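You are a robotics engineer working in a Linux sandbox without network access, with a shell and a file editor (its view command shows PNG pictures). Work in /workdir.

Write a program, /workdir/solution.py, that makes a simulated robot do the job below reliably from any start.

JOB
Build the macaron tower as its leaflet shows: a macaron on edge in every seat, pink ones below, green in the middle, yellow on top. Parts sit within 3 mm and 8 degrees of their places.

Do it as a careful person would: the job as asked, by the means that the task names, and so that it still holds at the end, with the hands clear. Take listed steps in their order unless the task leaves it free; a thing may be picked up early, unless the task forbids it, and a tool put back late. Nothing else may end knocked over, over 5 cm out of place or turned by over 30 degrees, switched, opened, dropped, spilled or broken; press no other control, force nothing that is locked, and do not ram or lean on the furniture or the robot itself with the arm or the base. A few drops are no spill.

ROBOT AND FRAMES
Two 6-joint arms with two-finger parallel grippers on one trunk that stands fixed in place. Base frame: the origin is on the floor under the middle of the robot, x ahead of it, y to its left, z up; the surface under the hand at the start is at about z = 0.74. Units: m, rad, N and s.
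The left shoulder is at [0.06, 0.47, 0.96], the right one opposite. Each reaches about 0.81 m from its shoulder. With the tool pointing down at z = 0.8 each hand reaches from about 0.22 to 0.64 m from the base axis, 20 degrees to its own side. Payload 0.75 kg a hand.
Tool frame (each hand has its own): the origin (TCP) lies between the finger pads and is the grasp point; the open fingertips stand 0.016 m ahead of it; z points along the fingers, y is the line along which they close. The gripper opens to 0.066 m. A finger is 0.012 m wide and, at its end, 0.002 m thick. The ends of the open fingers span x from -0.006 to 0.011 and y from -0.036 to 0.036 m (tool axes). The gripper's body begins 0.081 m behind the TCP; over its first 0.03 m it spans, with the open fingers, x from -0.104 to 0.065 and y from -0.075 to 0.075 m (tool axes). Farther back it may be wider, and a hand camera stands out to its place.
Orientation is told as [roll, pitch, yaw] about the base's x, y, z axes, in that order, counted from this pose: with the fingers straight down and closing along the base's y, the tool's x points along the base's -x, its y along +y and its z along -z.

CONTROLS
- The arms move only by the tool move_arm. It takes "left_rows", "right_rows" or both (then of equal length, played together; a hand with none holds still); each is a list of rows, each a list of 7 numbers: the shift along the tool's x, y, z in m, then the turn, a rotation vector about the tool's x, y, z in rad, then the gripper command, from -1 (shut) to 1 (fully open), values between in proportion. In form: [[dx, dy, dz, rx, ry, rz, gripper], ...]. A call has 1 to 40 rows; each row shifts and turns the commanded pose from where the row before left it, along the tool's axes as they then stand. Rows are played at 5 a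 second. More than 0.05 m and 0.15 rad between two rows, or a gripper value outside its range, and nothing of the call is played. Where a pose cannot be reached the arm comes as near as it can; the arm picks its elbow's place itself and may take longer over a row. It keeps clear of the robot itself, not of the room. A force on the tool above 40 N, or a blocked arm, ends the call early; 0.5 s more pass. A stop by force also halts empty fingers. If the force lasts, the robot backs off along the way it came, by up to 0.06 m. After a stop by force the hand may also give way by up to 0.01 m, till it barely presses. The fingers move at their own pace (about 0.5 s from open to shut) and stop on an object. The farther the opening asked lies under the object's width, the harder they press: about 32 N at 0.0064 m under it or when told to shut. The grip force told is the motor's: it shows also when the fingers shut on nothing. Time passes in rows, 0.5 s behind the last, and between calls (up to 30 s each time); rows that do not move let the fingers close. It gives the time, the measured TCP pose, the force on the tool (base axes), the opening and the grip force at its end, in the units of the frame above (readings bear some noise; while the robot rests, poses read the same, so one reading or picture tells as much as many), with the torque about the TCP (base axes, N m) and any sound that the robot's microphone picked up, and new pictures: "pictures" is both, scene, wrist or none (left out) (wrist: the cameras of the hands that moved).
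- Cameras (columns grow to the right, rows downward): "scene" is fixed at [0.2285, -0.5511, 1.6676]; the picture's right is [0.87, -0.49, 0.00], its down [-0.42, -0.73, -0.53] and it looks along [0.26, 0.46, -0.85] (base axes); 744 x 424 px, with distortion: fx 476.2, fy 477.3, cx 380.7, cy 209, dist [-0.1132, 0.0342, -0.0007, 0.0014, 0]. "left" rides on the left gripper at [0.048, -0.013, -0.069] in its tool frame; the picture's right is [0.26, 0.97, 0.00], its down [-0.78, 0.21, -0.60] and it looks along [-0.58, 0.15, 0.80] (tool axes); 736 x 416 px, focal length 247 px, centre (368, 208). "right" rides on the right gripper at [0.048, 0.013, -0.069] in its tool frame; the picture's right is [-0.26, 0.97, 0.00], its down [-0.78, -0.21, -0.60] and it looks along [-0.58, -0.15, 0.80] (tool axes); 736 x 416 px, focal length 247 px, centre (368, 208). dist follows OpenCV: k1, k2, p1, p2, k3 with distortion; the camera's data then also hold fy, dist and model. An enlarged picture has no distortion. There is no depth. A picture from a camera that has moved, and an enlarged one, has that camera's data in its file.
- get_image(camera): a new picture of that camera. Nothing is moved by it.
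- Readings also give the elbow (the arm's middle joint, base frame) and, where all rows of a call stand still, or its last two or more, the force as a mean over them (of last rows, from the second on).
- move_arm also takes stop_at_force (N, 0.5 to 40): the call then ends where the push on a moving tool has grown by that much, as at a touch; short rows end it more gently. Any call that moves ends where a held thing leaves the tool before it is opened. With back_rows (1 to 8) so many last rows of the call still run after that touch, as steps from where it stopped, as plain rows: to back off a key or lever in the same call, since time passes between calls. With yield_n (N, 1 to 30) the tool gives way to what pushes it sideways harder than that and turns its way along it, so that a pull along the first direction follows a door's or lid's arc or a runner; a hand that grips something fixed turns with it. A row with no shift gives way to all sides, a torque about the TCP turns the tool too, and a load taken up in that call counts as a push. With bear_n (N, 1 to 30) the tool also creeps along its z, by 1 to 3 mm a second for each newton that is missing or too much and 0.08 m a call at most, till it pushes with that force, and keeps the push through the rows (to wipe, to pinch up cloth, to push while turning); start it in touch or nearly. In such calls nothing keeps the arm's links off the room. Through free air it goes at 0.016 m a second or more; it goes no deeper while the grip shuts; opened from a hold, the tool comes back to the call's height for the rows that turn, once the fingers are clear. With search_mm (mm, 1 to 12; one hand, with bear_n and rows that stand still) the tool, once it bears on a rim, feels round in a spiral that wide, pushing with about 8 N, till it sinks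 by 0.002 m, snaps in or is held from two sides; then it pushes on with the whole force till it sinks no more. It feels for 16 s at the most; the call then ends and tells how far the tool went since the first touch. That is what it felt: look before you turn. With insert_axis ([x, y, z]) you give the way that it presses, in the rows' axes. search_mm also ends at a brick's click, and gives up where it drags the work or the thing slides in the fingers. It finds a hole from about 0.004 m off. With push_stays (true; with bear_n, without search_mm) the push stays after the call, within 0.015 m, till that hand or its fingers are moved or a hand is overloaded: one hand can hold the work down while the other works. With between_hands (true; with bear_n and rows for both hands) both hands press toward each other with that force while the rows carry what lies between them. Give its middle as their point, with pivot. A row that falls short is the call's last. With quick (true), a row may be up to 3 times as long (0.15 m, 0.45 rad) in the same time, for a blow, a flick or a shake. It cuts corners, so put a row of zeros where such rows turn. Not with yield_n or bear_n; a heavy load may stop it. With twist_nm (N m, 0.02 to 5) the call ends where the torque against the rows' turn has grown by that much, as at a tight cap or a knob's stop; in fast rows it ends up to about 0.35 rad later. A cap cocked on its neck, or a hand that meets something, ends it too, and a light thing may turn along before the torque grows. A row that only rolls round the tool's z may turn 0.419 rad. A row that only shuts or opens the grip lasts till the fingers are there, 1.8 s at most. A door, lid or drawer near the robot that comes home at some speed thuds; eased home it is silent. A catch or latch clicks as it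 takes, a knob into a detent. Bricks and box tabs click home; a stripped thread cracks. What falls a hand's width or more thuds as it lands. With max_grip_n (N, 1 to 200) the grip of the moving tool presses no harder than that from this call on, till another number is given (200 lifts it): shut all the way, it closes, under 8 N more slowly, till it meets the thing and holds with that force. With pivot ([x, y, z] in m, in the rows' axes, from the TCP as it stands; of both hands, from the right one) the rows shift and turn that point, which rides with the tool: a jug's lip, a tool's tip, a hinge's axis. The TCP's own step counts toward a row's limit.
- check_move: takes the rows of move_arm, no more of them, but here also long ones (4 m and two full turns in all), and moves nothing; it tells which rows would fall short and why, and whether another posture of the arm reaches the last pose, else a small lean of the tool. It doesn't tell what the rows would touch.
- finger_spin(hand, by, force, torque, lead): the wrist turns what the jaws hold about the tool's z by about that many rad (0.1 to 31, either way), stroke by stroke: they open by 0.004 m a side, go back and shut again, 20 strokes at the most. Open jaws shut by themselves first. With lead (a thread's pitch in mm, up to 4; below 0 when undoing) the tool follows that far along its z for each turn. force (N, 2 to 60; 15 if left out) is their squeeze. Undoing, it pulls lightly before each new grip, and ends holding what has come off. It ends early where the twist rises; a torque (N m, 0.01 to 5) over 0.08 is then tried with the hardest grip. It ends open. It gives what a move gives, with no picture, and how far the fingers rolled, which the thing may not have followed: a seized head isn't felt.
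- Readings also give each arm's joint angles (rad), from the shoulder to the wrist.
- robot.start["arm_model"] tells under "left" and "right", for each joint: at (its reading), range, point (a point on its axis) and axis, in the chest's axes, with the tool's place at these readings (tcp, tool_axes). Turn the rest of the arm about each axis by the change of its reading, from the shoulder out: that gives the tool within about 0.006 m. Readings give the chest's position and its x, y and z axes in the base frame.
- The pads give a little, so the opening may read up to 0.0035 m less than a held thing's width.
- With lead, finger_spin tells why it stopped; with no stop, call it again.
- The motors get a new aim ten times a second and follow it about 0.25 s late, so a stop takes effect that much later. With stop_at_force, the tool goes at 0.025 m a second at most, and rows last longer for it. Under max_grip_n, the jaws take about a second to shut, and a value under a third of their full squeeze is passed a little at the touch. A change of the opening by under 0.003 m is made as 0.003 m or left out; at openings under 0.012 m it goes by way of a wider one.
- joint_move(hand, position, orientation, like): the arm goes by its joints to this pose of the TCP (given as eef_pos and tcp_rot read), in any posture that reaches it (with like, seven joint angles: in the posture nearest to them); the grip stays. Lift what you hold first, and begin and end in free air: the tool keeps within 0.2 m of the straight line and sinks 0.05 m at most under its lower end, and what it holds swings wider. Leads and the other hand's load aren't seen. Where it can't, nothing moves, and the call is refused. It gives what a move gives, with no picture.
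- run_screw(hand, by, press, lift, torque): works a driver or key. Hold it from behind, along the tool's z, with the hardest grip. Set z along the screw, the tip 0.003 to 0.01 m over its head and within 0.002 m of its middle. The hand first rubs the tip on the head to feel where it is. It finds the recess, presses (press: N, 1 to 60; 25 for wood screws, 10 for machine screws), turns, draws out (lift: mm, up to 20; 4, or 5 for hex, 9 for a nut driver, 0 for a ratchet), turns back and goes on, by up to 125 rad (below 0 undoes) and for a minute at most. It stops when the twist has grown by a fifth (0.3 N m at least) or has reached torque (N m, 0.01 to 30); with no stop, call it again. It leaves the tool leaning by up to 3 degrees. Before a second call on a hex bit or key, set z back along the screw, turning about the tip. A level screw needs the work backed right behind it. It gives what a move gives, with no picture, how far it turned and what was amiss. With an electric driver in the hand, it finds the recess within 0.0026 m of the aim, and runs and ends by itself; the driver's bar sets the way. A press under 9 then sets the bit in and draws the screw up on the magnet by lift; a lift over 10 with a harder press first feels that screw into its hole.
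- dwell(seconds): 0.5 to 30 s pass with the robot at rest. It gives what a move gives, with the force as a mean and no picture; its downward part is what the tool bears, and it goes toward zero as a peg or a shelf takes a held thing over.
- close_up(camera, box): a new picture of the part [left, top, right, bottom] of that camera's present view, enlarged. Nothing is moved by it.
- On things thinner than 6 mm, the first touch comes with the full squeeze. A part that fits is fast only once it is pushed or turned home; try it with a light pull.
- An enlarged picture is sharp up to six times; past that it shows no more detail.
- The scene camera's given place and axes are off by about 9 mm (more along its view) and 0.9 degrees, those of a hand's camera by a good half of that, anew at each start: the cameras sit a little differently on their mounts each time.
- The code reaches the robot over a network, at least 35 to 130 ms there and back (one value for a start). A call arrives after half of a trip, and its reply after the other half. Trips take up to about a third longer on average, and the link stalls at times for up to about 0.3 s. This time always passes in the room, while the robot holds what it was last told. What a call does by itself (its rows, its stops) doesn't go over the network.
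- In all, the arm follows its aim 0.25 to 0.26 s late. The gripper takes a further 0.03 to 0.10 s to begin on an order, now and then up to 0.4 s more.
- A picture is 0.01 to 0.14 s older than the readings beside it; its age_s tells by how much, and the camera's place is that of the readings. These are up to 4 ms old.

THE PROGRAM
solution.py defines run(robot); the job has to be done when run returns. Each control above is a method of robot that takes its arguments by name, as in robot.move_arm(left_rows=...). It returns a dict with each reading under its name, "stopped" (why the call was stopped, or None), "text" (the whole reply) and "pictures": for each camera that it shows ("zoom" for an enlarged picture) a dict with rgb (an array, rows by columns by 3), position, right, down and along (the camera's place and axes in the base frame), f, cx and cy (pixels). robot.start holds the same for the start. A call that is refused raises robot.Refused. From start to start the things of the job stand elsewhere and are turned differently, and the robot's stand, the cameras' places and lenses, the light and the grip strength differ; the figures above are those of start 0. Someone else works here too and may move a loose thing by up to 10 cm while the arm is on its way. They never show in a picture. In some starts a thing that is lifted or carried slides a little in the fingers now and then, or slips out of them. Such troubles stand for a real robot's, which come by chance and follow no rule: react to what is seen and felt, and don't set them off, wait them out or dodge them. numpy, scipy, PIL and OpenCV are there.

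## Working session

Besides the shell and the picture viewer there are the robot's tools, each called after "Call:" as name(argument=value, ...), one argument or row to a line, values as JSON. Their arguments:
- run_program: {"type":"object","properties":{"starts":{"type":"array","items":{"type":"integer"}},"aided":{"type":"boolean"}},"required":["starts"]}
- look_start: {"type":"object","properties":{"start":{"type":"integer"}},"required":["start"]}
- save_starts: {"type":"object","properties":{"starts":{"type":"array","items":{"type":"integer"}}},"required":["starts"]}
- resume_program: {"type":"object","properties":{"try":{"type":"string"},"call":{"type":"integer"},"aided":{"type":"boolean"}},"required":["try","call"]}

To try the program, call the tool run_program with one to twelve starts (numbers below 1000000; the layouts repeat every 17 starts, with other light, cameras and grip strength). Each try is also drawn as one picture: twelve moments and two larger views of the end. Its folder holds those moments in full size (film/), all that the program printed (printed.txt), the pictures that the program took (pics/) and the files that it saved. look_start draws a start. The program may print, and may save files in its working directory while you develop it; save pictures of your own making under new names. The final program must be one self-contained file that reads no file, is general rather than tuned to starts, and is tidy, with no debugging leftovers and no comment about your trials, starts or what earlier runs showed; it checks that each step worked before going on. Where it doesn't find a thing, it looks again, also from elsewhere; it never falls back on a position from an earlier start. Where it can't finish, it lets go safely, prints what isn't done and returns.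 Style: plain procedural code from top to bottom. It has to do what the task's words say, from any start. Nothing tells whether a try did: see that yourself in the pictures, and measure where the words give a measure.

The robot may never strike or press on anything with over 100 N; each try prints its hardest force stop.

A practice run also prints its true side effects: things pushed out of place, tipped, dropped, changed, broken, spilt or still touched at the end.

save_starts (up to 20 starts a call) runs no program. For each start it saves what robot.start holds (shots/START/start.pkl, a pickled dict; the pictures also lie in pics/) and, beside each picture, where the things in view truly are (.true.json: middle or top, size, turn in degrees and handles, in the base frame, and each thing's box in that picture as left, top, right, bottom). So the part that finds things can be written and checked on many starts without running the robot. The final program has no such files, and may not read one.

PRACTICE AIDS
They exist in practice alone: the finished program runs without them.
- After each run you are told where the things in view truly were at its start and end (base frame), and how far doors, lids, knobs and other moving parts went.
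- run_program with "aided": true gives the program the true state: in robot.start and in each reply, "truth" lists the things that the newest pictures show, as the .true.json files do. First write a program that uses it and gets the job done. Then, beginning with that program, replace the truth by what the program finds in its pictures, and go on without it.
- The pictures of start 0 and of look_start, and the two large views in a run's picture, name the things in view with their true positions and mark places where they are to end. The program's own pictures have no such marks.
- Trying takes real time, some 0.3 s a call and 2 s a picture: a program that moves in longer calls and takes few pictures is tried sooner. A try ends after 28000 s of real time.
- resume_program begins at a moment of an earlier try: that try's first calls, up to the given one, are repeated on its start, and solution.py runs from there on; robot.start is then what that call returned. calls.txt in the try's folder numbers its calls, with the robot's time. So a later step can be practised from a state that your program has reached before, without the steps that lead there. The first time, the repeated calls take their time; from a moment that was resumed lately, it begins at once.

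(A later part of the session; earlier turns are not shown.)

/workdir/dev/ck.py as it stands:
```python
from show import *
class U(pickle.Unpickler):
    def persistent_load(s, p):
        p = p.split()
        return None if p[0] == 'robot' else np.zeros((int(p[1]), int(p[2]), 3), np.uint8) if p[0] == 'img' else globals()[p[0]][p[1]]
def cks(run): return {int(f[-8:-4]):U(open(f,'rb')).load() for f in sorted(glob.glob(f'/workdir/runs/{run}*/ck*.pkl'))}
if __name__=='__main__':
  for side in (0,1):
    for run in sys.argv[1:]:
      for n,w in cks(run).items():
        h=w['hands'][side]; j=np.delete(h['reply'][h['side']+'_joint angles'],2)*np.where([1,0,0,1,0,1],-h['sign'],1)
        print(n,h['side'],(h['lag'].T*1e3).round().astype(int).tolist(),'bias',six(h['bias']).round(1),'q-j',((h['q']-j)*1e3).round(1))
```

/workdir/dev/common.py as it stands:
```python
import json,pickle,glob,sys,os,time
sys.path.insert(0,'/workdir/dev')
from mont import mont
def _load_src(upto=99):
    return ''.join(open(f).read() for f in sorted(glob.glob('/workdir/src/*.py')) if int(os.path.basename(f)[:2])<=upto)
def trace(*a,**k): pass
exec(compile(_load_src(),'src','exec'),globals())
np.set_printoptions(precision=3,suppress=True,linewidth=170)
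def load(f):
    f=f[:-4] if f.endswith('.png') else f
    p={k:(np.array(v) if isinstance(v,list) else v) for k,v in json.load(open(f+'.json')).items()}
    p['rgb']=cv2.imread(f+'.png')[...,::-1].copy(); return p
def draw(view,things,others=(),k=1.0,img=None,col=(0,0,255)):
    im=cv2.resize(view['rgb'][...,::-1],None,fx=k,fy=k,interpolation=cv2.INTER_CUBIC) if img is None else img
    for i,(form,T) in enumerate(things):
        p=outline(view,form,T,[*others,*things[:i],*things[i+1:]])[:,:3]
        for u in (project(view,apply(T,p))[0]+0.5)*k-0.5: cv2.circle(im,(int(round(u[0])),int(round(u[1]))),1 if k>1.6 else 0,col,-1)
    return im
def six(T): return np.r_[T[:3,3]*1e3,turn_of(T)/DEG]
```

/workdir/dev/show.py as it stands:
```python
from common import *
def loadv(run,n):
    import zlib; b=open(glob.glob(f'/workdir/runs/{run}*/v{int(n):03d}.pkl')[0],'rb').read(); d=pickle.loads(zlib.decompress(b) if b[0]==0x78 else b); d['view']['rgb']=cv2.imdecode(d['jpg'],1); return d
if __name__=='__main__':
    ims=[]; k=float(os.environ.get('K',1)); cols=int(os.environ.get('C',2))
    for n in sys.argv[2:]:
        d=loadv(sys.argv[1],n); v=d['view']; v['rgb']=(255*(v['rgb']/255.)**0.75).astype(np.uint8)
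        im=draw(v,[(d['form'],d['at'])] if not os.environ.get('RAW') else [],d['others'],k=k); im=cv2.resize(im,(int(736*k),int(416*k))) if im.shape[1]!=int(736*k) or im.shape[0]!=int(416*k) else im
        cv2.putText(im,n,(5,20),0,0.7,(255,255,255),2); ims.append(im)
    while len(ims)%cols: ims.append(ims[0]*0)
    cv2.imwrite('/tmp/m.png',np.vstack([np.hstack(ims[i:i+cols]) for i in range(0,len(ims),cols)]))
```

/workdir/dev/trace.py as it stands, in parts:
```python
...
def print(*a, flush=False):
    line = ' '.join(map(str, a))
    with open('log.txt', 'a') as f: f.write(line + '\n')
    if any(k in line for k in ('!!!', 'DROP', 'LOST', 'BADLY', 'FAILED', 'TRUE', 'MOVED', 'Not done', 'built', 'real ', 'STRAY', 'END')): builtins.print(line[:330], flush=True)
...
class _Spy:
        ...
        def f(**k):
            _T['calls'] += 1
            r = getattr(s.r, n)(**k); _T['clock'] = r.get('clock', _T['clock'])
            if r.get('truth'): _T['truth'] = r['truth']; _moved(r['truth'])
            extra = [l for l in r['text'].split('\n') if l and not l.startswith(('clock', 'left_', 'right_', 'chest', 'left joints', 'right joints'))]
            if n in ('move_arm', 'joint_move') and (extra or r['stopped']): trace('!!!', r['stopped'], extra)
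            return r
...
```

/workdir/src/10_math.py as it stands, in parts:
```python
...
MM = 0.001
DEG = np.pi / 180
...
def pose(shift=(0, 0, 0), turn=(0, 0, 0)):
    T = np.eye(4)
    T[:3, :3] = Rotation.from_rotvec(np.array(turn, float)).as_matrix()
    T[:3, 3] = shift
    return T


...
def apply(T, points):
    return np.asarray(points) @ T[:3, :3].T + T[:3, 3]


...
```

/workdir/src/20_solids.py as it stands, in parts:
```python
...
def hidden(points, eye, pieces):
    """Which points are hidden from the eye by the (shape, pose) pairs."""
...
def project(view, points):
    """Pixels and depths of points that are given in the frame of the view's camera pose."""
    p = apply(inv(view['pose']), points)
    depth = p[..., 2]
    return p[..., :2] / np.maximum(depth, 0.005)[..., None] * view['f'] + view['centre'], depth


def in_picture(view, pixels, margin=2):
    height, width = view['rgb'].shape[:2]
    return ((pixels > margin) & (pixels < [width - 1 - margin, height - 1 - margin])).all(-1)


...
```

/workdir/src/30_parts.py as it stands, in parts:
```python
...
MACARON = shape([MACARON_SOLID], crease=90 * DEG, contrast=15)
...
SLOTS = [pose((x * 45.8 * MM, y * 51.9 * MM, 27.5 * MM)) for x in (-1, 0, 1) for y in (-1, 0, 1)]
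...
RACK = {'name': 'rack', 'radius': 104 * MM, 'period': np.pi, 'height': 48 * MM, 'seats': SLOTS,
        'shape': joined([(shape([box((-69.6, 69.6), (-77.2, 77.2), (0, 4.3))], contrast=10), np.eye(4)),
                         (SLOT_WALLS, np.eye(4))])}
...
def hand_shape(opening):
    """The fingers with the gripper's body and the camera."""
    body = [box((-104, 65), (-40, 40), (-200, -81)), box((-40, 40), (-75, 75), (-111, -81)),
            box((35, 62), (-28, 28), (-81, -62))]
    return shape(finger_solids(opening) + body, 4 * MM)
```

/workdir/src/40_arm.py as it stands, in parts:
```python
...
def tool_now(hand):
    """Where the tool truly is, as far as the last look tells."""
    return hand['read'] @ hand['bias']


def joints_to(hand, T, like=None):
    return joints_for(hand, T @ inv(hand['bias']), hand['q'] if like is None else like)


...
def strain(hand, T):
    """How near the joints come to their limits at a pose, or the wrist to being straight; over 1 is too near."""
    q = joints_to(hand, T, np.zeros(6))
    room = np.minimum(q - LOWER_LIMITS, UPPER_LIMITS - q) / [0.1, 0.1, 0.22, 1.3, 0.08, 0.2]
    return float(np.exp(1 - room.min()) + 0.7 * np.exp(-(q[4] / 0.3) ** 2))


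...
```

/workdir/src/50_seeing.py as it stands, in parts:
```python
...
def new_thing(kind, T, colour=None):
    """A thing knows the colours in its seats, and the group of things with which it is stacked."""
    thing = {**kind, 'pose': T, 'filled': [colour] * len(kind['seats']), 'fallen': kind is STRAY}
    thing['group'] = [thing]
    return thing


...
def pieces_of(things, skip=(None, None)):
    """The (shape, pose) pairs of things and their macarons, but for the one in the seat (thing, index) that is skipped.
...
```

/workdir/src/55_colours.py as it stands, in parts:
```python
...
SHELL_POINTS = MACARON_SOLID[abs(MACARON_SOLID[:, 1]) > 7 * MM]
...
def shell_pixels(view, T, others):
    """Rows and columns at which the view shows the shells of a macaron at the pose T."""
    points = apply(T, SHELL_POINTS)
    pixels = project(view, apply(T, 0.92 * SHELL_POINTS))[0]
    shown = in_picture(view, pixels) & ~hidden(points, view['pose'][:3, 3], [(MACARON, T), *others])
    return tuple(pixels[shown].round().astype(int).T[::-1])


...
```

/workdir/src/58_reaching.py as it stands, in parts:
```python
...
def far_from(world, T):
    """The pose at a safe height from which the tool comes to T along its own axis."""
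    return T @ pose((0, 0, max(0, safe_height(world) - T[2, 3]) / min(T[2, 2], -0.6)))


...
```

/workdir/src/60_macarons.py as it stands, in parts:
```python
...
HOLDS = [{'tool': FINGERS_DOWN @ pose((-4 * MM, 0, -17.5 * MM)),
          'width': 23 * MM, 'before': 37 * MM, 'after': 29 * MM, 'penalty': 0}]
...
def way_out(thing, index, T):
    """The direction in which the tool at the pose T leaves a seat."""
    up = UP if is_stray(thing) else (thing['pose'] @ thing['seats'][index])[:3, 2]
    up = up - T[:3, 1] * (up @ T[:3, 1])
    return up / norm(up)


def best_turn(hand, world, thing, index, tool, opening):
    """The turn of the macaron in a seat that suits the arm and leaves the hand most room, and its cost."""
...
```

View /tmp/m.png

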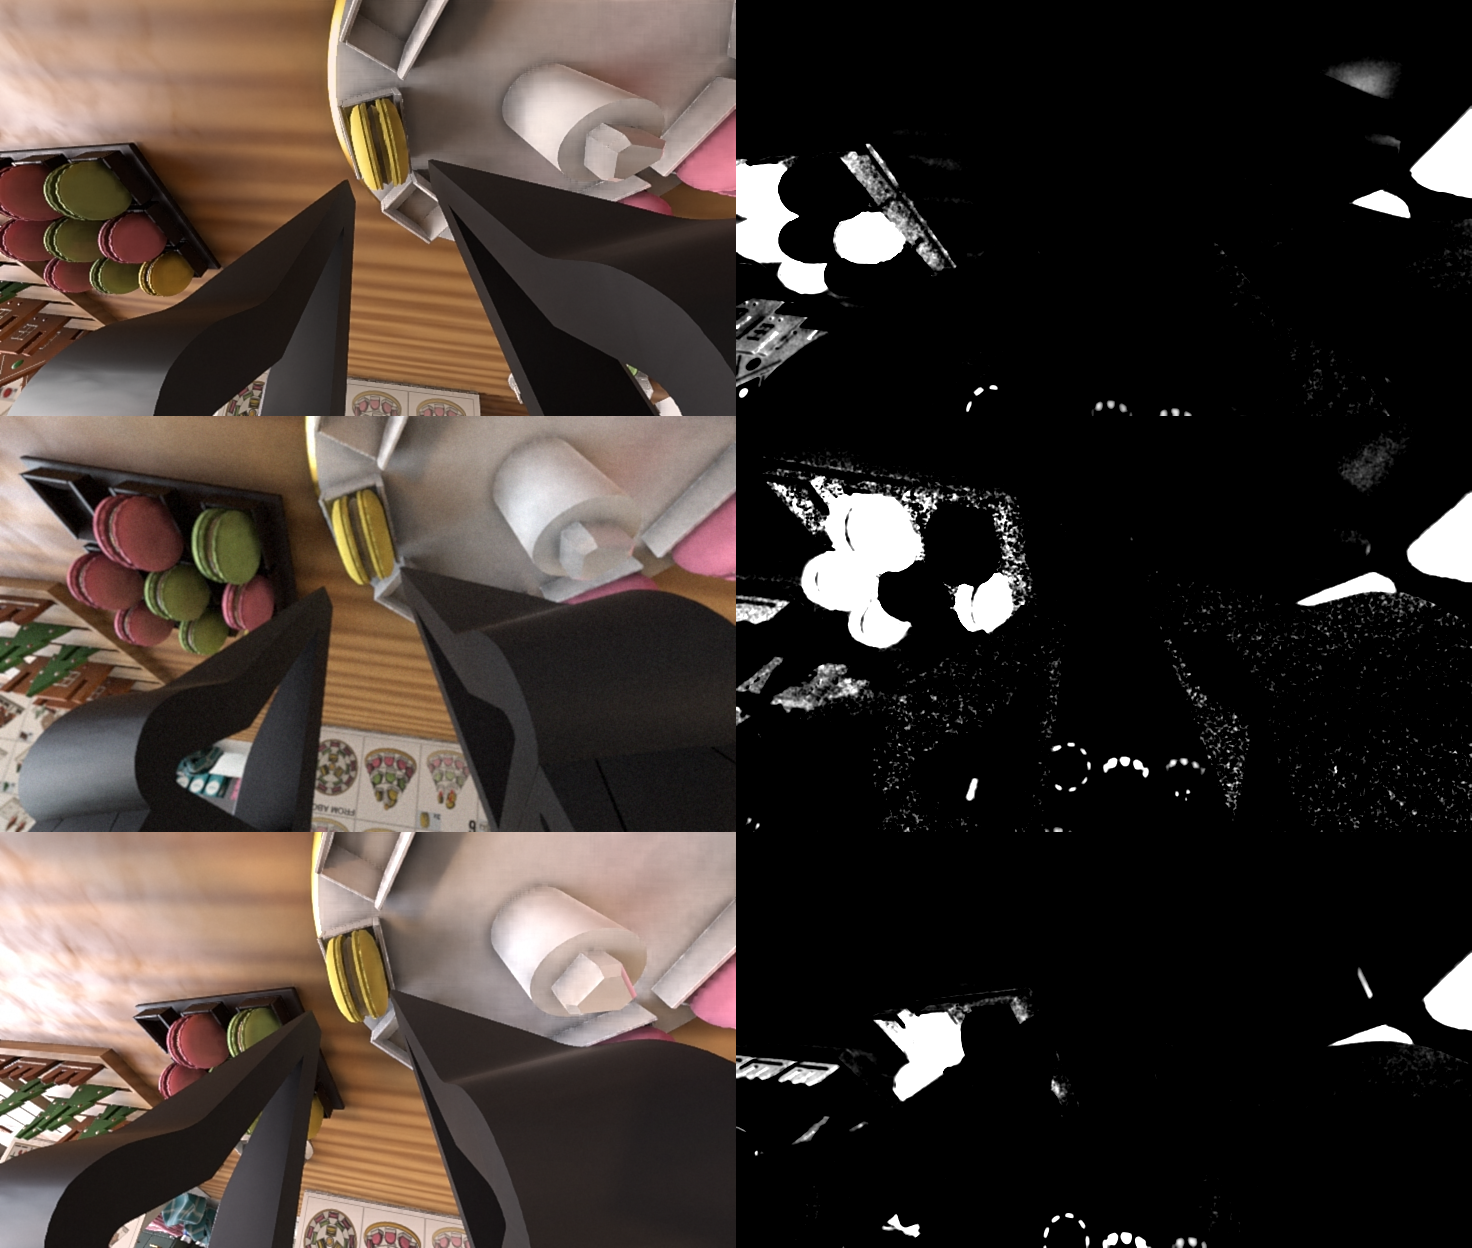

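```bash
cd /workdir/dev && grep -h 'look rack' ../runs/023_start7/log.txt | head -3; grep -h shades ../runs/022_start{7,9,14}/log.txt | cut -c1-300; python3 - <<'EOF'
from show import *
ims=[]
for run in ('023_start7','023_start9','023_start14'):
    row=[]
    for n in (6,7):
        d=loadv(run,n); v=d['view']; im=v['rgb'][...,::-1].copy()
        rack=new_thing(RACK,d['at'],'u')
        for k,seat in enumerate(SLOTS):
            px=shell_pixels(v,d['at']@seat,d['others']+pieces_of([rack],(rack,k)))
            im[px]=(255,0,0)
        c=project(v,d['at'][:3,3])[0].astype(int); im=cv2.copyMakeBorder(im,150,150,150,150,0)[c[1]+30:c[1]+270,c[0]:c[0]+300]
        row.append(cv2.resize(im,None,fx=2,fy=2))
    ims.append(np.hstack(row))
cv2.imwrite('/tmp/m.png',np.vstack(ims))
EOF
```

```text
  21   69s look rack [-14.0 -29.8 3.7 | -0.8 3.0 -1.3] 0.6484 v006
  24   77s look rack [-14.0 -15.7 0.6 | 3.0 0.7 -2.2] 0.7582 v007
  50  135s look rack [-8.5 -1.1 -1.0 | -2.8 2.9 0.2] 0.7157 v012
  21   84s shades [-0.015  0.371 -0.032  0.382 -0.015  0.233  0.379  0.026  0.036  0.3    0.044  0.455  0.01   0.401 -0.092  0.038  0.409  0.28 ] [ 0.049 -0.142  0.024 -0.128  0.002  0.206 -0.118 -0.024 -0.051  0.121 -0.074 -0.188 -0.005 -0.18   0.127 -0.048 -0.213  0.265] 
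  21   86s shades [ 0.018  0.576 -0.047  0.572  0.044  0.339  0.552  0.026 -0.042  0.223 -0.046  0.489  0.077  0.496 -0.092  0.061  0.472  0.274] [-0.02  -0.346  0.045 -0.31  -0.046  0.326 -0.285 -0.026  0.048  0.467  0.06  -0.167 -0.088 -0.229  0.101 -0.073 -0.188  0.399] 
  21   83s shades [ 0.002  0.536 -0.053  0.535  0.039  0.285  0.522  0.071 -0.058  0.328 -0.001  0.466  0.043  0.49  -0.084  0.042  0.477  0.281] [-0.008 -0.327  0.049 -0.277 -0.033  0.392 -0.253 -0.08   0.073  0.146 -0.017 -0.141 -0.037 -0.242  0.086 -0.033 -0.217  0.371] 
```

View /tmp/m.png

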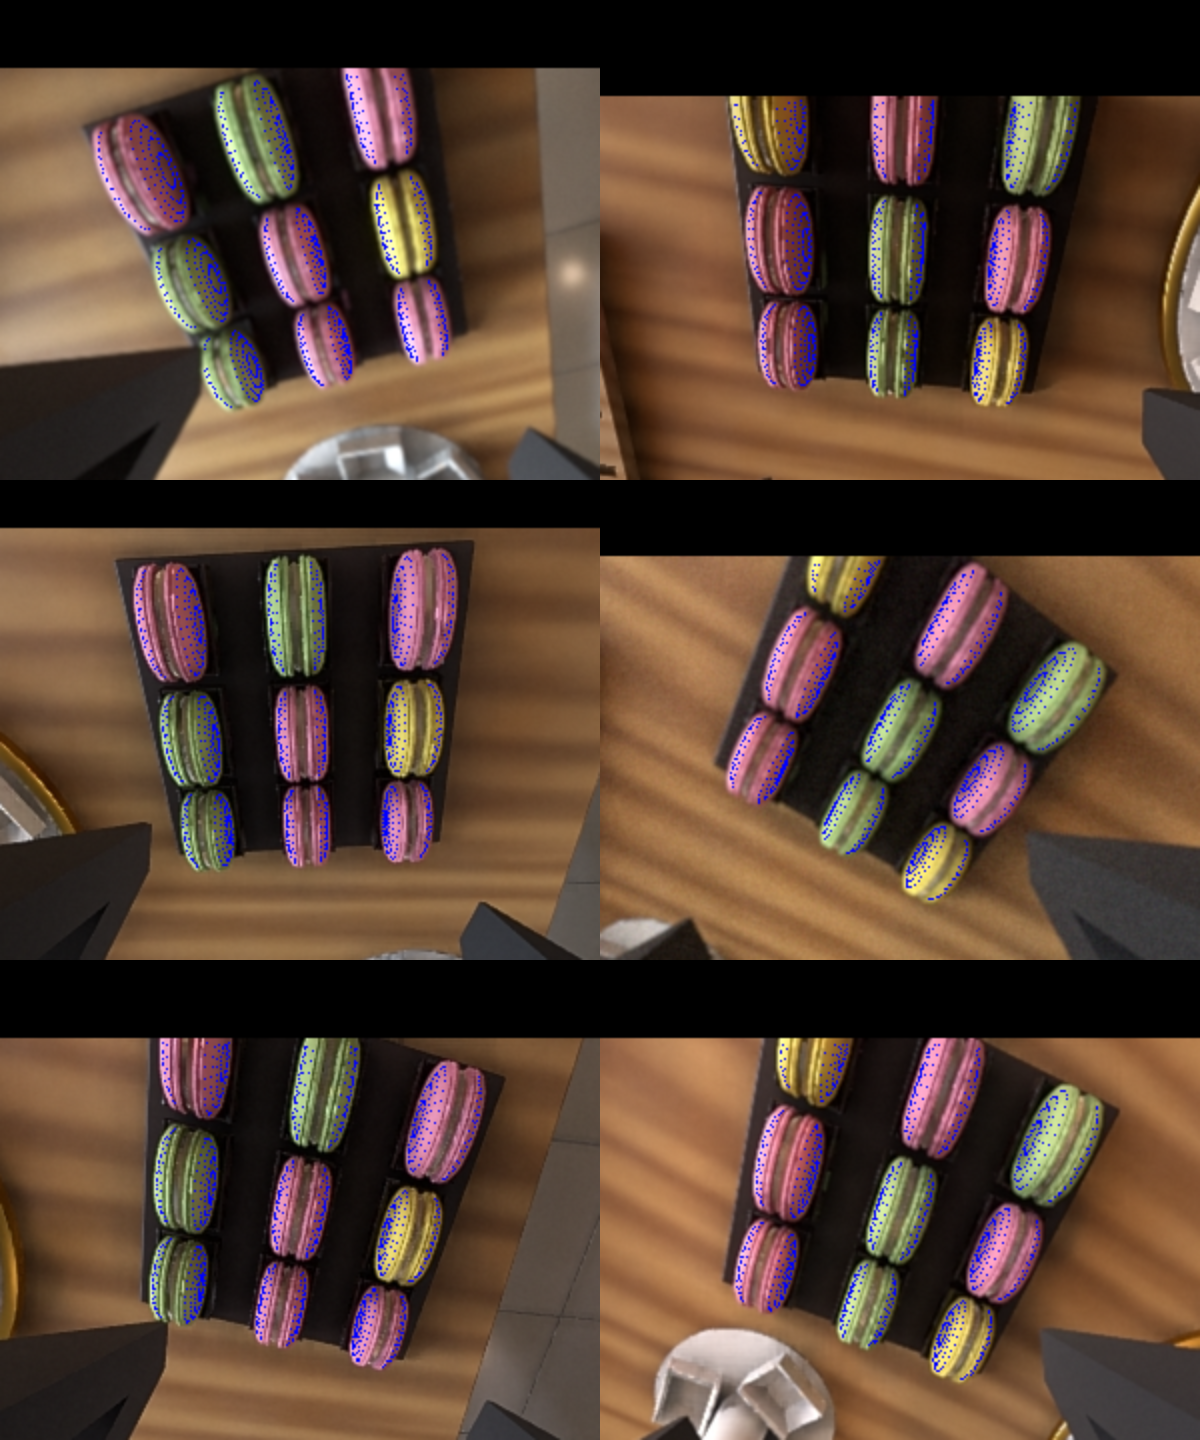

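```bash
cd /workdir/dev && cat > t_tint.py <<'EOF'
from show import *
import re
data=[]
for d in sorted(glob.glob('/workdir/runs/02[1-9]_*')):
    L=open(d+'/log.txt').read().split('\n'); run=d.split('/')[-1]
    if not any('shades' in l for l in L): continue
    i=[k for k,l in enumerate(L) if 'shades' in l][0]
    for l in [l for l in L[:i] if 'look rack' in l]:
        try: D=loadv(run+'/../'+run,l.split()[-1][1:])
        except Exception as e: print(run,e); continue
        v=D['view']; rack=new_thing(RACK,D['at'],'u'); rows=[]
        for k,seat in enumerate(SLOTS):
            T=D['at']@seat; others=D['others']+pieces_of([rack],(rack,k)); r=[]
            for zmin in (-1,0,0.010):
                P=SHELL_POINTS[SHELL_POINTS[:,2]>zmin]; pts=apply(T,P); px=project(v,apply(T,0.92*P))[0]
                ok=in_picture(v,px)&~hidden(pts,v['pose'][:3,3],[(MACARON,T),*others]); c=v['rgb'][tuple(px[ok].round().astype(int).T[::-1])].astype(float)
                r.append(np.r_[np.log(np.median(c[c.sum(1)>=np.median(c.sum(1))],axis=0)+1),len(c)] if len(c)>5 else [np.nan]*4)
            rows.append(r)
        data.append((run,D['at'][1,3]>0,np.array(rows)))
pickle.dump(data,open('/tmp/tints.pkl','wb'))
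EOF
sed -i "s#runs/{run}\*/v#runs/{run}/v#; s#glob.glob(f'/workdir/runs/{run}/v{int(n):03d}.pkl')\[0\]#(glob.glob(f'/workdir/runs/{run}/v{int(n):03d}.pkl')+glob.glob(f'/workdir/runs/{run}*/v{int(n):03d}.pkl'))[0]#" show.py; python3 t_tint.py; python3 - <<'EOF'
import pickle,numpy as np
np.set_printoptions(precision=2,suppress=True,linewidth=200)
data=pickle.load(open('/tmp/tints.pkl','rb')); print(len(data))
for z in range(3):
    P=[];G=[];Y=[]; cnt=[]; marg=[]
    for run,left,rows in data:
        t=rows[:,z,:3]; cnt+=list(rows[:,z,3])
        if np.isnan(t).any(): continue
        cast=t@[-.58,1,-.42]; o=np.argsort(cast); n=5 if left else 4
        marg.append(cast[o[n]]-cast[o[n-1]])
        ch=t-t.mean(1,keepdims=True); ref=np.median(ch[o[:n]],0)
        y=[5] if left else [0,8]
        if left and 5 in o[:n]: y=[3]
        P+=list(ch[o[:n]]-ref); Y+=[ch[k]-ref for k in y]; G+=[ch[k]-ref for k in o[n:] if k not in y]
    P,G,Y=map(np.array,(P,G,Y)); f=lambda A:np.c_[A[:,1]-A[:,0],A[:,2]-A[:,0]]
    print('zmin',z,'min count',np.nanmin(cnt),'pink margin',min(marg))
    for n,A in zip('PGY',(P,G,Y)): print(n,len(A),f(A).mean(0),f(A).std(0),np.corrcoef(f(A).T)[0,1])
    S=np.cov(f(G).T)+np.cov(f(Y).T); w=np.linalg.solve(S,f(G).mean(0)-f(Y).mean(0)); w/=w[0]
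    for w in (w,[1,0],[1,-.2],[1,.3]): print(' w',w,'G',(f(G)@w).min(),(f(G)@w).mean(),'Y',(f(Y)@w).max(),(f(Y)@w).mean())
EOF
```

```text
45
zmin 0 min count 8.0 pink margin 0.29042098420864204
P 184 [-0.01 -0.02] [0.1  0.14] 0.9677146493048915
G 123 [ 0.54 -0.04] [0.09 0.17] 0.8664354988353007
Y 62 [ 0.33 -0.49] [0.09 0.22] 0.9136490040459375
 w [1.   0.75] G -0.11146955475625342 0.5163589377836902 Y 0.44725685074929017 -0.030331981823061054
 w [1, 0] G 0.2183242648782615 0.5433856083896688 Y 0.5311493127272564 0.3346361459823503
 w [1, -0.2] G 0.30635173641702024 0.5505994775888906 Y 0.5535416101853042 0.43205222709190255
 w [1, 0.3] G 0.08628305757012342 0.5325648045908359 Y 0.4975608665401847 0.18851202431802222
zmin 1 min count 6.0 pink margin 0.29595969727729576
P 184 [-0. -0.] [0.05 0.05] 0.9129613266154363
G 123 [ 0.53 -0.01] [0.07 0.06] 0.6582596299264978
Y 62 [ 0.32 -0.45] [0.05 0.13] 0.49305180268214477
 w [1.   1.29] G 0.1512869629946696 0.5163683478345594 Y 0.06476322226394957 -0.26286117718754076
 w [1, 0] G 0.30796699376740033 0.5312551770711406 Y 0.42755969206986055 0.3215901086849934
 w [1, -0.2] G 0.3298455741659829 0.5335684396294892 Y 0.49841495223946364 0.4124079218876426
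 w [1, 0.3] G 0.27514912316952644 0.527785283233618 Y 0.3212768018154559 0.1853633888810195
zmin 2 min count 11.0 pink margin 0.25884742464610966
P 180 [-0. -0.] [0.04 0.03] 0.9084346909595621
G 120 [ 0.51 -0.02] [0.09 0.06] 0.8755930580870446
Y 60 [ 0.31 -0.45] [0.06 0.13] 0.21307309151328307
 w [1.   2.98] G -0.303476353542692 0.45841333427971886 Y -0.31824977275363786 -1.0155504489309939
 w [1, 0] G 0.2148692717140186 0.5116377772223121 Y 0.4113049729409499 0.312831692865111
 w [1, -0.2] G 0.2428324218452719 0.515214027550531 Y 0.5029098554818817 0.402088184956957
 w [1, 0.3] G 0.17292454651713865 0.5062734017299838 Y 0.3059283719761253 0.1789469547273418
```

```bash
cd /workdir/dev && python3 - <<'EOF'
import pickle,numpy as np
np.set_printoptions(precision=2,suppress=True,linewidth=200)
data=pickle.load(open('/tmp/tints.pkl','rb'))
for z in (1,2):
  for w in (0.67,1.3,2,100):
    out={}
    for run,left,rows in data:
        t=rows[:,z,:3]
        if np.isnan(t).any() or rows[:,z,3].min()<15: continue
        cast=t@[-.58,1,-.42]; o=np.argsort(cast); n=5 if left else 4
        y=[5] if left else [0,8]
        if left and 5 in o[:n]: y=[3]
        f=((t[:,1]-t[:,0])+w*(t[:,2]-t[:,0]))/(1+w); f-=f[o[:n]].mean()
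        g=[k for k in o[n:] if k not in y]
        out.setdefault(run,[]).append((f[g].min(),f[y].max()))
    m={r:min(a for a,b in v)-max(b for a,b in v) for r,v in out.items()}
    print(z,w,len(m),[(r[4:],round(x,2)) for r,x in sorted(m.items(),key=lambda x:x[1])[:5]],'median %.2f'%np.median(list(m.values())))
EOF
```

```text
1 0.67 20 [('start11', np.float64(0.06)), ('start7', np.float64(0.09)), ('start1', np.float64(0.1)), ('start0', np.float64(0.12)), ('start3', np.float64(0.14))] median 0.22
1 1.3 20 [('start11', np.float64(0.07)), ('start7', np.float64(0.09)), ('start1', np.float64(0.11)), ('start0', np.float64(0.13)), ('start3', np.float64(0.14))] median 0.24
1 2 20 [('start11', np.float64(0.08)), ('start7', np.float64(0.08)), ('start1', np.float64(0.12)), ('start0', np.float64(0.13)), ('start3', np.float64(0.14))] median 0.26
1 100 20 [('start7', np.float64(0.05)), ('start11', np.float64(0.1)), ('start0', np.float64(0.12)), ('start1', np.float64(0.12)), ('start3', np.float64(0.14))] median 0.30
2 0.67 20 [('start11', np.float64(0.03)), ('start7', np.float64(0.07)), ('start3', np.float64(0.1)), ('start7', np.float64(0.12)), ('start12', np.float64(0.12))] median 0.22
2 1.3 20 [('start11', np.float64(0.02)), ('start7', np.float64(0.09)), ('start3', np.float64(0.09)), ('start12', np.float64(0.12)), ('start7', np.float64(0.14))] median 0.24
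2 2 20 [('start11', np.float64(0.02)), ('start3', np.float64(0.08)), ('start7', np.float64(0.1)), ('start12', np.float64(0.12)), ('start15', np.float64(0.16))] median 0.26
2 100 20 [('start11', np.float64(0.02)), ('start3', np.float64(0.06)), ('start7', np.float64(0.12)), ('start12', np.float64(0.13)), ('start15', np.float64(0.18))] median 0.30
```

```bash
cd /workdir/dev && python3 - <<'EOF'
from show import *
data=pickle.load(open('/tmp/tints.pkl','rb'))
for run,left,rows in data:
    if run in('022_start11','022_start7','021_start1'): print(run,left,'\n',np.exp(rows[:,1,:3]).round().astype(int).tolist())
ims=[]
for run in ('022_start11','022_start7','021_start1'):
    L=open(f'/workdir/runs/{run}/log.txt').read().split('\n'); ns=[l.split()[-1][1:] for l in L if 'look rack' in l][:2]
    ims.append(np.hstack([loadv(run,n)['view']['rgb'][:260,:,::-1] for n in ns]))
cv2.imwrite('/tmp/m.png',np.vstack(ims))
EOF
```

```text
021_start1 True 
 [[182, 96, 103], [141, 159, 104], [193, 124, 150], [128, 129, 72], [179, 108, 125], [191, 173, 95], [133, 135, 76], [188, 109, 127], [189, 120, 146]]
021_start1 False 
 [[182, 146, 67], [204, 130, 147], [146, 162, 108], [172, 95, 110], [153, 170, 114], [179, 112, 133], [166, 86, 97], [148, 161, 105], [195, 175, 93]]
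022_start11 True 
 [[256, 195, 222], [247, 256, 192], [256, 181, 207], [221, 246, 174], [256, 213, 240], [256, 247, 139], [224, 248, 180], [256, 215, 244], [256, 185, 216]]
022_start11 False 
 [[256, 234, 155], [252, 177, 191], [205, 214, 139], [255, 189, 201], [215, 222, 149], [247, 157, 173], [254, 184, 198], [237, 236, 174], [253, 223, 128]]
022_start7 True 
 [[194, 127, 154], [205, 230, 173], [253, 191, 226], [140, 165, 116], [233, 176, 207], [256, 256, 166], [129, 156, 107], [244, 183, 215], [253, 205, 235]]
022_start7 False 
 [[170, 138, 62], [240, 162, 182], [181, 194, 129], [229, 149, 163], [212, 222, 150], [233, 144, 163], [224, 142, 159], [215, 225, 157], [244, 219, 125]]
```

View /tmp/m.png

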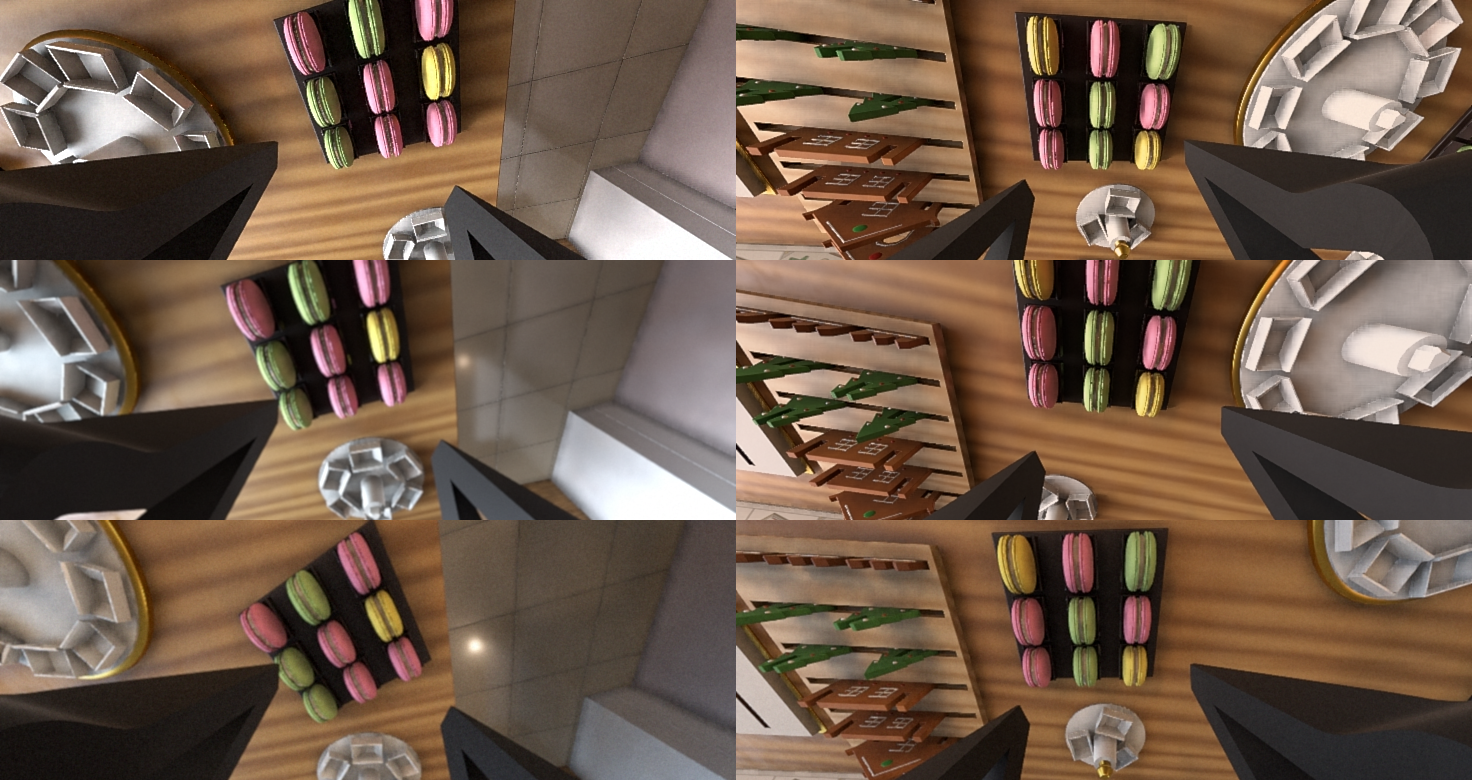

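```bash
cd /workdir/dev && cat > t_tint.py <<'EOF'
from show import *
data=[]
for d in sorted(glob.glob('/workdir/runs/02[1-9]_*')):
    L=open(d+'/log.txt').read().split('\n'); run=d.split('/')[-1]
    if not any('shades' in l for l in L): continue
    i=[k for k,l in enumerate(L) if 'shades' in l][0]
    for l in [l for l in L[:i] if 'look rack' in l]:
        D=loadv(run,l.split()[-1][1:]); v=D['view']; rack=new_thing(RACK,D['at'],'u'); rows=[]
        for k,seat in enumerate(SLOTS):
            T=D['at']@seat; others=D['others']+pieces_of([rack],(rack,k))
            P=SHELL_POINTS; pts=apply(T,P); px=project(v,apply(T,0.92*P))[0]
            ok=in_picture(v,px)&~hidden(pts,v['pose'][:3,3],[(MACARON,T),*others]); c=v['rgb'][tuple(px[ok].round().astype(int).T[::-1])].astype(float)
            rows.append(np.c_[c,P[ok,2]])
        data.append((run,D['at'][1,3]>0,rows,np.median(np.log(v['rgb']+10.)@[-.58,1,-.42])))
pickle.dump(data,open('/tmp/tints.pkl','wb'))
EOF
python3 t_tint.py; python3 - <<'EOF'
import pickle,numpy as np,itertools
data=pickle.load(open('/tmp/tints.pkl','rb')); res=[]
for zmin,clip,w,pct,off in itertools.product((-1,0,0.006),(240,252),(0.67,1.3),(50,75,90),(1,10)):
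    out={}; pm={}; short=0
    for run,left,rows,med in data:
        if min(len(c) for c in rows)<25: continue
        cs=[c[(c[:,3]>zmin)&(c[:,:3].max(1)<clip)] for c in rows]
        if min(map(len,cs))<8: short+=1; continue
        L=[np.log(c[:,:3]+off) for c in cs]
        cast=np.array([np.median(l@[-.58,1,-.42]) for l in L])-med; o=np.argsort(cast); n=5 if left else 4
        y=[5] if left else [0,8]
        if left and 5 in o[:n]: y=[3]
        f=np.array([np.percentile(l@[-1,1/(1+w),w/(1+w)],pct) for l in L]); f-=f[o[:n]].mean()
        g=[k for k in o[n:] if k not in y]
        out.setdefault(run,[]).append((f[g].min(),f[y].max())); pm.setdefault(run,[]).append((cast[o[n]],cast[o[n-1]]))
    M=lambda out:{r:min(a for a,b in v)-max(b for a,b in v) for r,v in out.items()}
    m=M(out); res.append((round(min(m.values())/np.median(list(m.values())),2),(zmin,clip,w,pct,off),short,[(r[4:],round(float(x),2)) for r,x in sorted(m.items(),key=lambda x:x[1])[:3]],'median %.2f'%np.median(list(m.values())),'pink %.2f'%min(M(pm).values())))
for r in sorted(res,reverse=True)[:12]: print(*r)
EOF
```

```text
0.78 (0, 240, 0.67, 90, 10) 0 [('start7', 0.18), ('start15', 0.18), ('start11', 0.2)] median 0.22 pink 0.40
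0.77 (0, 240, 0.67, 90, 1) 0 [('start15', 0.18), ('start7', 0.19), ('start11', 0.2)] median 0.23 pink 0.48
0.72 (0.006, 240, 0.67, 90, 10) 0 [('start14', 0.16), ('start15', 0.18), ('start11', 0.18)] median 0.22 pink 0.42
0.7 (0, 240, 1.3, 90, 10) 0 [('start11', 0.18), ('start15', 0.2), ('start7', 0.22)] median 0.26 pink 0.40
0.68 (0, 240, 1.3, 90, 1) 0 [('start11', 0.18), ('start15', 0.21), ('start4', 0.23)] median 0.27 pink 0.48
0.66 (0.006, 240, 1.3, 90, 10) 0 [('start11', 0.17), ('start14', 0.19), ('start15', 0.21)] median 0.26 pink 0.42
0.65 (0.006, 240, 0.67, 90, 1) 0 [('start14', 0.15), ('start15', 0.17), ('start11', 0.17)] median 0.23 pink 0.48
0.62 (0.006, 240, 0.67, 50, 10) 0 [('start0', 0.09), ('start9', 0.11), ('start2', 0.11)] median 0.15 pink 0.42
0.58 (0.006, 240, 0.67, 50, 1) 0 [('start0', 0.09), ('start2', 0.09), ('start4', 0.1)] median 0.15 pink 0.48
0.57 (0.006, 240, 1.3, 90, 1) 0 [('start11', 0.16), ('start14', 0.18), ('start15', 0.21)] median 0.27 pink 0.48
0.56 (0.006, 240, 1.3, 50, 10) 0 [('start0', 0.1), ('start9', 0.1), ('start8', 0.12)] median 0.17 pink 0.42
0.49 (0.006, 252, 0.67, 75, 10) 0 [('start11', 0.11), ('start3', 0.13), ('start14', 0.14)] median 0.22 pink 0.42
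```

```bash
cd /workdir && sed -n 173,306p runs/023_start9/log.txt | grep -v TRUE | cut -c1-150
```

```text
 252  470s STRAY? [0.358 0.039 0.771] [-0.296 -0.346  0.89 ] -0.0007833 0.6553 v068
 252  470s ===== pink 5 5 2 
 252  470s plan left 2 2.766 
 256  495s stray [-1.6 -4.9 3.5 | 21.5 -0.4 -12.7] 0.4115 v069
 256  495s TAKE FAILED 
 256  495s ===== pink 5 4 3 
 256  495s LOST [0.321 0.054 0.884] 
 262  503s look rack [-6.9 -2.3 2.5 | 0.9 1.0 -2.1] 0.6619 v070
 262  503s look base [5.3 -8.3 -6.9 | -1.3 -0.5 -2.3] 0.6918 v071
 262  503s patches v072
 263  503s STRAY? [0.361 0.039 0.771] [-0.409  0.255  0.876] -0.001154 0.8068 v073
 263  503s ===== pink 5 5 3 
 263  503s plan right 9 2.38 
 267  527s stray [5.8 5.4 3.6 | 8.3 0.0 20.8] 0.8101 v074
 267  527s miss [35.6 -11.9 -78.4 | 0.8 -22.5 -0.3] 
 269  530s stray [-8.1 -0.2 6.3 | 0.8 -0.0 -0.0] 0.728 v075
 269  530s miss [5.9 -3.0 6.4 | -0.4 -0.5 0.0] 
 275  538s lined [2.6 0.5 -1.4 | -0.1 0.3 -0.5] 
 276  538s stray [0.2 0.2 0.1 | 3.8 0.0 2.3] 0.7283 v076
 276  538s miss [3.2 -1.1 -0.9 | -1.9 -3.1 -2.4] 
 282  545s lined [3.6 -0.3 1.2 | -0.0 -0.1 -0.3] 
 283  545s stray [0.0 -0.0 0.1 | 0.9 -0.0 1.8] 0.7621 v077
 283  545s miss [4.0 -1.2 2.0 | -0.0 -2.2 -0.4] 
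 289  553s lined [2.6 0.6 -1.1 | -0.1 -0.0 -0.1] 
 291  556s end [19.6 4.9 -11.6 | -0.4 1.3 -0.9] 
 293  563s grip 0.0518 
 296  567s ===== pink 5 4 4 
 296  567s LOST [0.384 0.026 0.814] 
 302  577s look rack [-4.0 5.7 5.1 | 0.6 1.3 -0.7] 0.5888 v078
 302  577s look base [4.9 -3.0 -8.8 | -1.0 -0.4 -0.0] 0.7152 v079
 302  577s patches v080
 303  577s STRAY? [0.366 0.039 0.768] [-0.208  0.162  0.965] -0.001497 0.8769 v081
 303  577s ===== pink 5 5 4 
 303  577s plan right 3 3.068 
 307  601s stray [7.6 9.1 0.5 | 16.1 0.0 8.4] 0.5073 v082
 307  601s miss [-30.6 15.9 -77.8 | -0.5 18.7 -0.2] 
 309  605s stray [1.1 -2.5 5.9 | 1.7 -0.0 -4.3] 0.2961 v083
 309  605s TAKE FAILED 
 309  605s ===== pink 5 4 5 
 309  605s LOST [0.374 0.039 0.811] 
 315  616s look rack [-2.0 -1.2 -0.3 | -0.9 0.3 0.3] 0.5921 v084
 315  616s look base [-0.3 2.3 4.4 | 0.1 -0.4 -0.1] 0.7277 v085
 315  616s patches v086
 316  616s STRAY? [0.364 0.041 0.767] [-0.249  0.178  0.952] -0.001493 0.8579 v087
 316  616s ===== pink 5 5 5 
 316  616s plan left 10 2.836 
 319  635s stray [-1.3 0.9 2.0 | 6.3 -0.0 2.6] 0.8628 v088
 319  635s miss [16.7 3.9 -90.6 | 1.2 -6.8 1.1] 
 321  638s stray [0.7 -1.7 0.2 | -4.6 -0.2 2.8] 0.7436 v089
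 321  638s miss [-0.3 0.1 -3.4 | 2.8 4.1 1.1] 
 327  646s lined [-0.3 -0.5 1.2 | -0.0 0.2 0.0] 
 328  646s stray [-0.3 0.8 -0.6 | 5.4 0.2 -0.3] 0.6197 v090
 328  646s miss [-1.0 -0.3 1.1 | -1.2 -5.1 -0.4] 
 334  655s lined [8.2 2.2 -57.1 | 1.7 -5.6 -0.2] 
 335  655s stray [-0.0 0.4 0.8 | -1.3 0.0 -0.3] 0.8476 v091
 335  655s miss [6.0 2.0 -56.4 | 1.6 -4.4 -0.1] 
 341  664s lined [0.0 0.3 -11.3 | 0.2 -0.9 0.2] 
 342  664s stray [0.1 -0.8 -0.1 | 0.5 0.1 3.9] 0.7754 v092
 342  664s miss [0.1 1.0 -12.4 | 3.5 -2.2 2.3] 
 348  672s lined [13.9 8.8 -66.1 | 2.0 -6.0 -0.1] 
 349  672s stray [-0.2 0.4 -0.2 | -1.6 0.0 -2.8] 0.8064 v093
 349  672s miss [10.2 5.4 -67.0 | -0.1 -4.0 -1.2] 
 351  677s lined [0.8 0.2 -0.4 | -0.2 0.1 -0.2] 
 352  677s stray [0.2 0.1 -0.4 | 5.1 0.1 3.8] 0.716 v094
 352  677s miss [0.6 0.5 -0.9 | 2.2 -5.6 1.4] 
 358  686s lined [29.3 11.7 -68.0 | 2.5 -7.0 -0.1] 
 358  686s TAKE FAILED 
 358  686s ===== pink 5 4 6 
 358  686s LOST [0.37  0.033 0.873] 
 364  691s look rack [-3.5 -0.6 3.7 | 0.9 1.0 -0.0] 0.6256 v095
 364  691s look base [1.5 -6.6 -7.3 | -1.6 -0.4 0.0] 0.7297 v096
 364  691s patches v097
 365  691s STRAY? [0.364 0.04  0.768] [-0.152  0.241  0.958] -0.001449 0.8438 v098
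 365  691s ===== pink 5 5 6 
 365  691s plan right 9 2.533 
 369  716s stray [1.6 10.9 -5.1 | 17.4 0.0 -11.1] 0.8123 v099
 369  716s miss [36.0 -11.7 -82.5 | 0.5 -21.3 -0.8] 
 371  719s stray [8.8 -1.6 7.0 | -0.3 -0.0 0.3] 0.6414 v100
 371  719s miss [8.5 -0.9 2.0 | -1.0 0.4 0.8] 
 377  727s lined [-1.5 -2.8 2.7 | 0.3 -0.1 0.1] 
 378  727s stray [0.0 0.5 0.2 | 1.2 -0.0 0.5] 0.6769 v101
 378  727s miss [-1.6 -3.9 3.6 | 1.3 -1.0 0.9] 
 384  735s lined [-0.5 -1.0 0.5 | 0.2 -0.0 0.4] 
 386  738s end [19.3 6.1 -8.8 | -1.0 0.7 -1.8] 
 388  744s grip 0 
 391  748s ===== pink 5 4 7 
 391  748s LOST [0.38  0.04  0.823] 
 397  758s look rack [-3.6 3.5 3.9 | 0.4 1.8 -0.0] 0.5629 v102
 397  758s look base [4.8 -5.2 -7.1 | -1.2 -1.2 -0.0] 0.7213 v103
 397  758s patches v104
 398  758s STRAY? [0.364 0.039 0.766] [-0.071  0.246  0.967] -0.001485 0.8542 v105
 398  758s ===== pink 5 5 7 
 398  758s plan left 2 3.241 
 401  781s stray [-3.2 0.5 -0.3 | 13.2 -0.0 -5.9] 0.6499 v106
 401  781s miss [-27.9 10.0 -83.6 | 6.9 12.0 -3.5] 
 403  784s stray [2.3 -0.4 -0.1 | 1.2 -0.0 -0.1] 0.5021 v107
 403  784s miss [-1.3 2.1 -7.3 | 0.4 1.8 -0.5] 
 409  794s lined [-22.2 -7.3 -65.0 | 4.1 5.9 -1.1] 
 410  794s stray [-1.5 0.5 0.1 | -1.3 0.0 0.2] 0.6232 v108
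 410  794s miss [-20.3 -8.7 -64.4 | 3.5 4.6 -0.8] 
 416  802s lined [-4.4 -1.0 -13.0 | 0.6 0.6 -0.6] 
 417  802s stray [1.1 0.1 0.0 | 1.5 0.0 0.4] 0.5554 v109
 417  802s miss [-4.9 0.4 -13.0 | 0.3 2.2 -0.5] 
 423  811s lined [-19.6 -5.7 -52.9 | 3.4 4.7 -1.1] 
 424  811s stray [-1.0 -0.4 -0.3 | 0.1 -0.0 -0.5] 0.6106 v110
 424  811s miss [-19.9 -5.1 -53.6 | 3.6 4.6 -1.4] 
 430  818s lined [-21.5 -7.7 -62.1 | 3.8 5.6 -2.0] 
 431  818s stray [0.1 0.6 0.9 | -0.7 0.0 0.1] 0.6116 v111
 431  818s miss [-21.2 -7.1 -62.0 | 3.5 4.9 -1.9] 
 437  826s lined [-10.5 -3.6 -30.5 | 1.8 2.6 -0.8] 
 438  826s stray [0.5 0.1 -0.3 | 0.0 -0.0 0.1] 0.5723 v112
 438  826s miss [-10.7 -2.5 -31.1 | 1.5 2.6 -0.7] 
 444  834s lined [-13.4 -5.1 -40.5 | 2.3 3.6 -0.8] 
 444  834s TAKE FAILED 
```

```bash
cd /workdir/dev && sed -n 322,336p ../runs/023_start9/calls.txt | cut -c1-260; python3 - <<'EOF'
from ck import *
W=cks('023_start9'); print(list(W))
for n in (316,358,398,444):
    if n not in W: continue
    h=W[n]['hands'][0]; print(n,'q',h['q'],'lag',(h['lag'].T*1e3).round().tolist(),'bias',six(h['bias']).round(1), 'strain',strain(h,tool_now(h)))
w=W[316]; h=w['hands'][0]; s=w['things'][-1]; hold=HOLDS[10]
t,c=best_turn(h,w,s,0,hold['tool'],hold['before']); T=s['pose']@t@hold['tool']; up=way_out(s,0,T); print(c,T[:3,2],up)
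for P in (T,pose(.022*up)@T,pose(.044*up)@T,far_from(w,pose(.044*up)@T)): print(joints_to(h,P),strain(h,P))
W=cks('023_start14')
for n,w in W.items():
    if n in (381,469): print(n,w['hands'][0]['q'])
for v in ([260.5,42.3,806.6,-28.5,141.0,10.1],[261.5,43.3,813.0,-23.1,138.2,7.7],[233.3,35.8,857.3,-154.6,-24.9,-71.6],[229.7,34.9,857.4,-153.9,-25.7,-71.6]):
    T=pose(np.array(v[:3])*MM,np.array(v[3:])*DEG); P=apply(T,hand_shape(.04)['edges'][:,:3]); q=joints_to(w['hands'][0],T)
    print('axis',T[:3,2],'x',T[:3,0],'wrist',T[:3,3]-.1997*T[:3,2],'minx',P[P[:,0].argmin()],'q',q)
print(w['hands'][0]['shoulder'])
EOF
```

```text
322 640.0 s move_arm
323 641.0 s move_arm
324 642.1 s move_arm
325 643.4 s move_arm
326 644.6 s move_arm
327 645.7 s move_arm
328 645.8 s close_up
329 649.3 s move_arm
330 650.6 s move_arm
331 651.6 s move_arm
332 652.7 s move_arm
333 653.8 s move_arm
334 654.9 s move_arm
335 655.0 s close_up
336 657.9 s move_arm
[0, 2, 18, 24, 50, 80, 104, 132, 164, 197, 205, 245, 252, 256, 263, 296, 303, 309, 316, 358, 365, 391, 398, 445]
316 q [-0.932  0.573  1.09  -0.001  1.489  0.   ] lag [[2.0, 14.0, 25.0, -2.0, -8.0, 2.0], [6.0, 14.0, 7.0, 3.0, 3.0, 6.0]] bias [-0.   0.   1.5 -0.4  0.5 -0. ] strain 0.26043594430214106
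358 q [-0.962  1.147  0.307  0.024  1.994 -0.318] lag [[2.0, 26.0, 13.0, -2.0, -8.0, 2.0], [6.0, 12.0, 7.0, 3.0, 2.0, 7.0]] bias [0. 0. 0. 0. 0. 0.] strain 1.6708651924668987
398 q [-0.932  0.598  1.034  0.001  1.524 -0.008] lag [[1.0, 19.0, 1.0, -1.0, 11.0, -1.0], [6.0, 12.0, 7.0, 3.0, 2.0, 7.0]] bias [-0.  -0.   1.  -0.4  0.  -0. ] strain 0.2603876258737567
0.7519031251077072 [-0.146  0.157 -0.977] [-0.017 -0.02   1.   ]
[-0.941  1.018  0.865 -0.031  1.463 -0.235] 0.3608267290754107
[-0.942  0.985  0.853 -0.031  1.507 -0.237] 0.2664809559175683
[-0.943  0.957  0.833 -0.031  1.555 -0.24 ] 0.26650907867997553
[-0.94   1.035  0.452 -0.032  1.859 -0.246] 0.866357528357789
381 [-0.71   0.683  1.651 -1.012  1.043 -1.076]
469 [-1.228  0.728  1.376  0.536  1.223 -2.057]
axis [ 0.547  0.24  -0.802] x [-0.74  -0.309 -0.597] wrist [ 0.151 -0.006  0.967] minx [0.088 0.009 0.929] q [-1.381  0.722  1.486  0.678  1.19  -2.123]
axis [ 0.613  0.201 -0.764] x [-0.722 -0.252 -0.645] wrist [0.139 0.003 0.966] minx [0.08  0.023 0.924] q [-1.403  0.696  1.545  0.769  1.16  -2.148]
axis [ 0.724  0.242 -0.646] x [0.614 0.202 0.763] wrist [ 0.089 -0.012  0.986] minx [0.013 0.003 0.907] q [-1.511  0.681  1.488  0.851  1.369  0.955]
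axis [ 0.722  0.254 -0.643] x [0.609 0.207 0.766] wrist [ 0.085 -0.016  0.986] minx [ 0.009 -0.001  0.907] q [-1.518  0.691  1.47   0.843  1.391  0.951]
[0.06 0.47 0.96]
```

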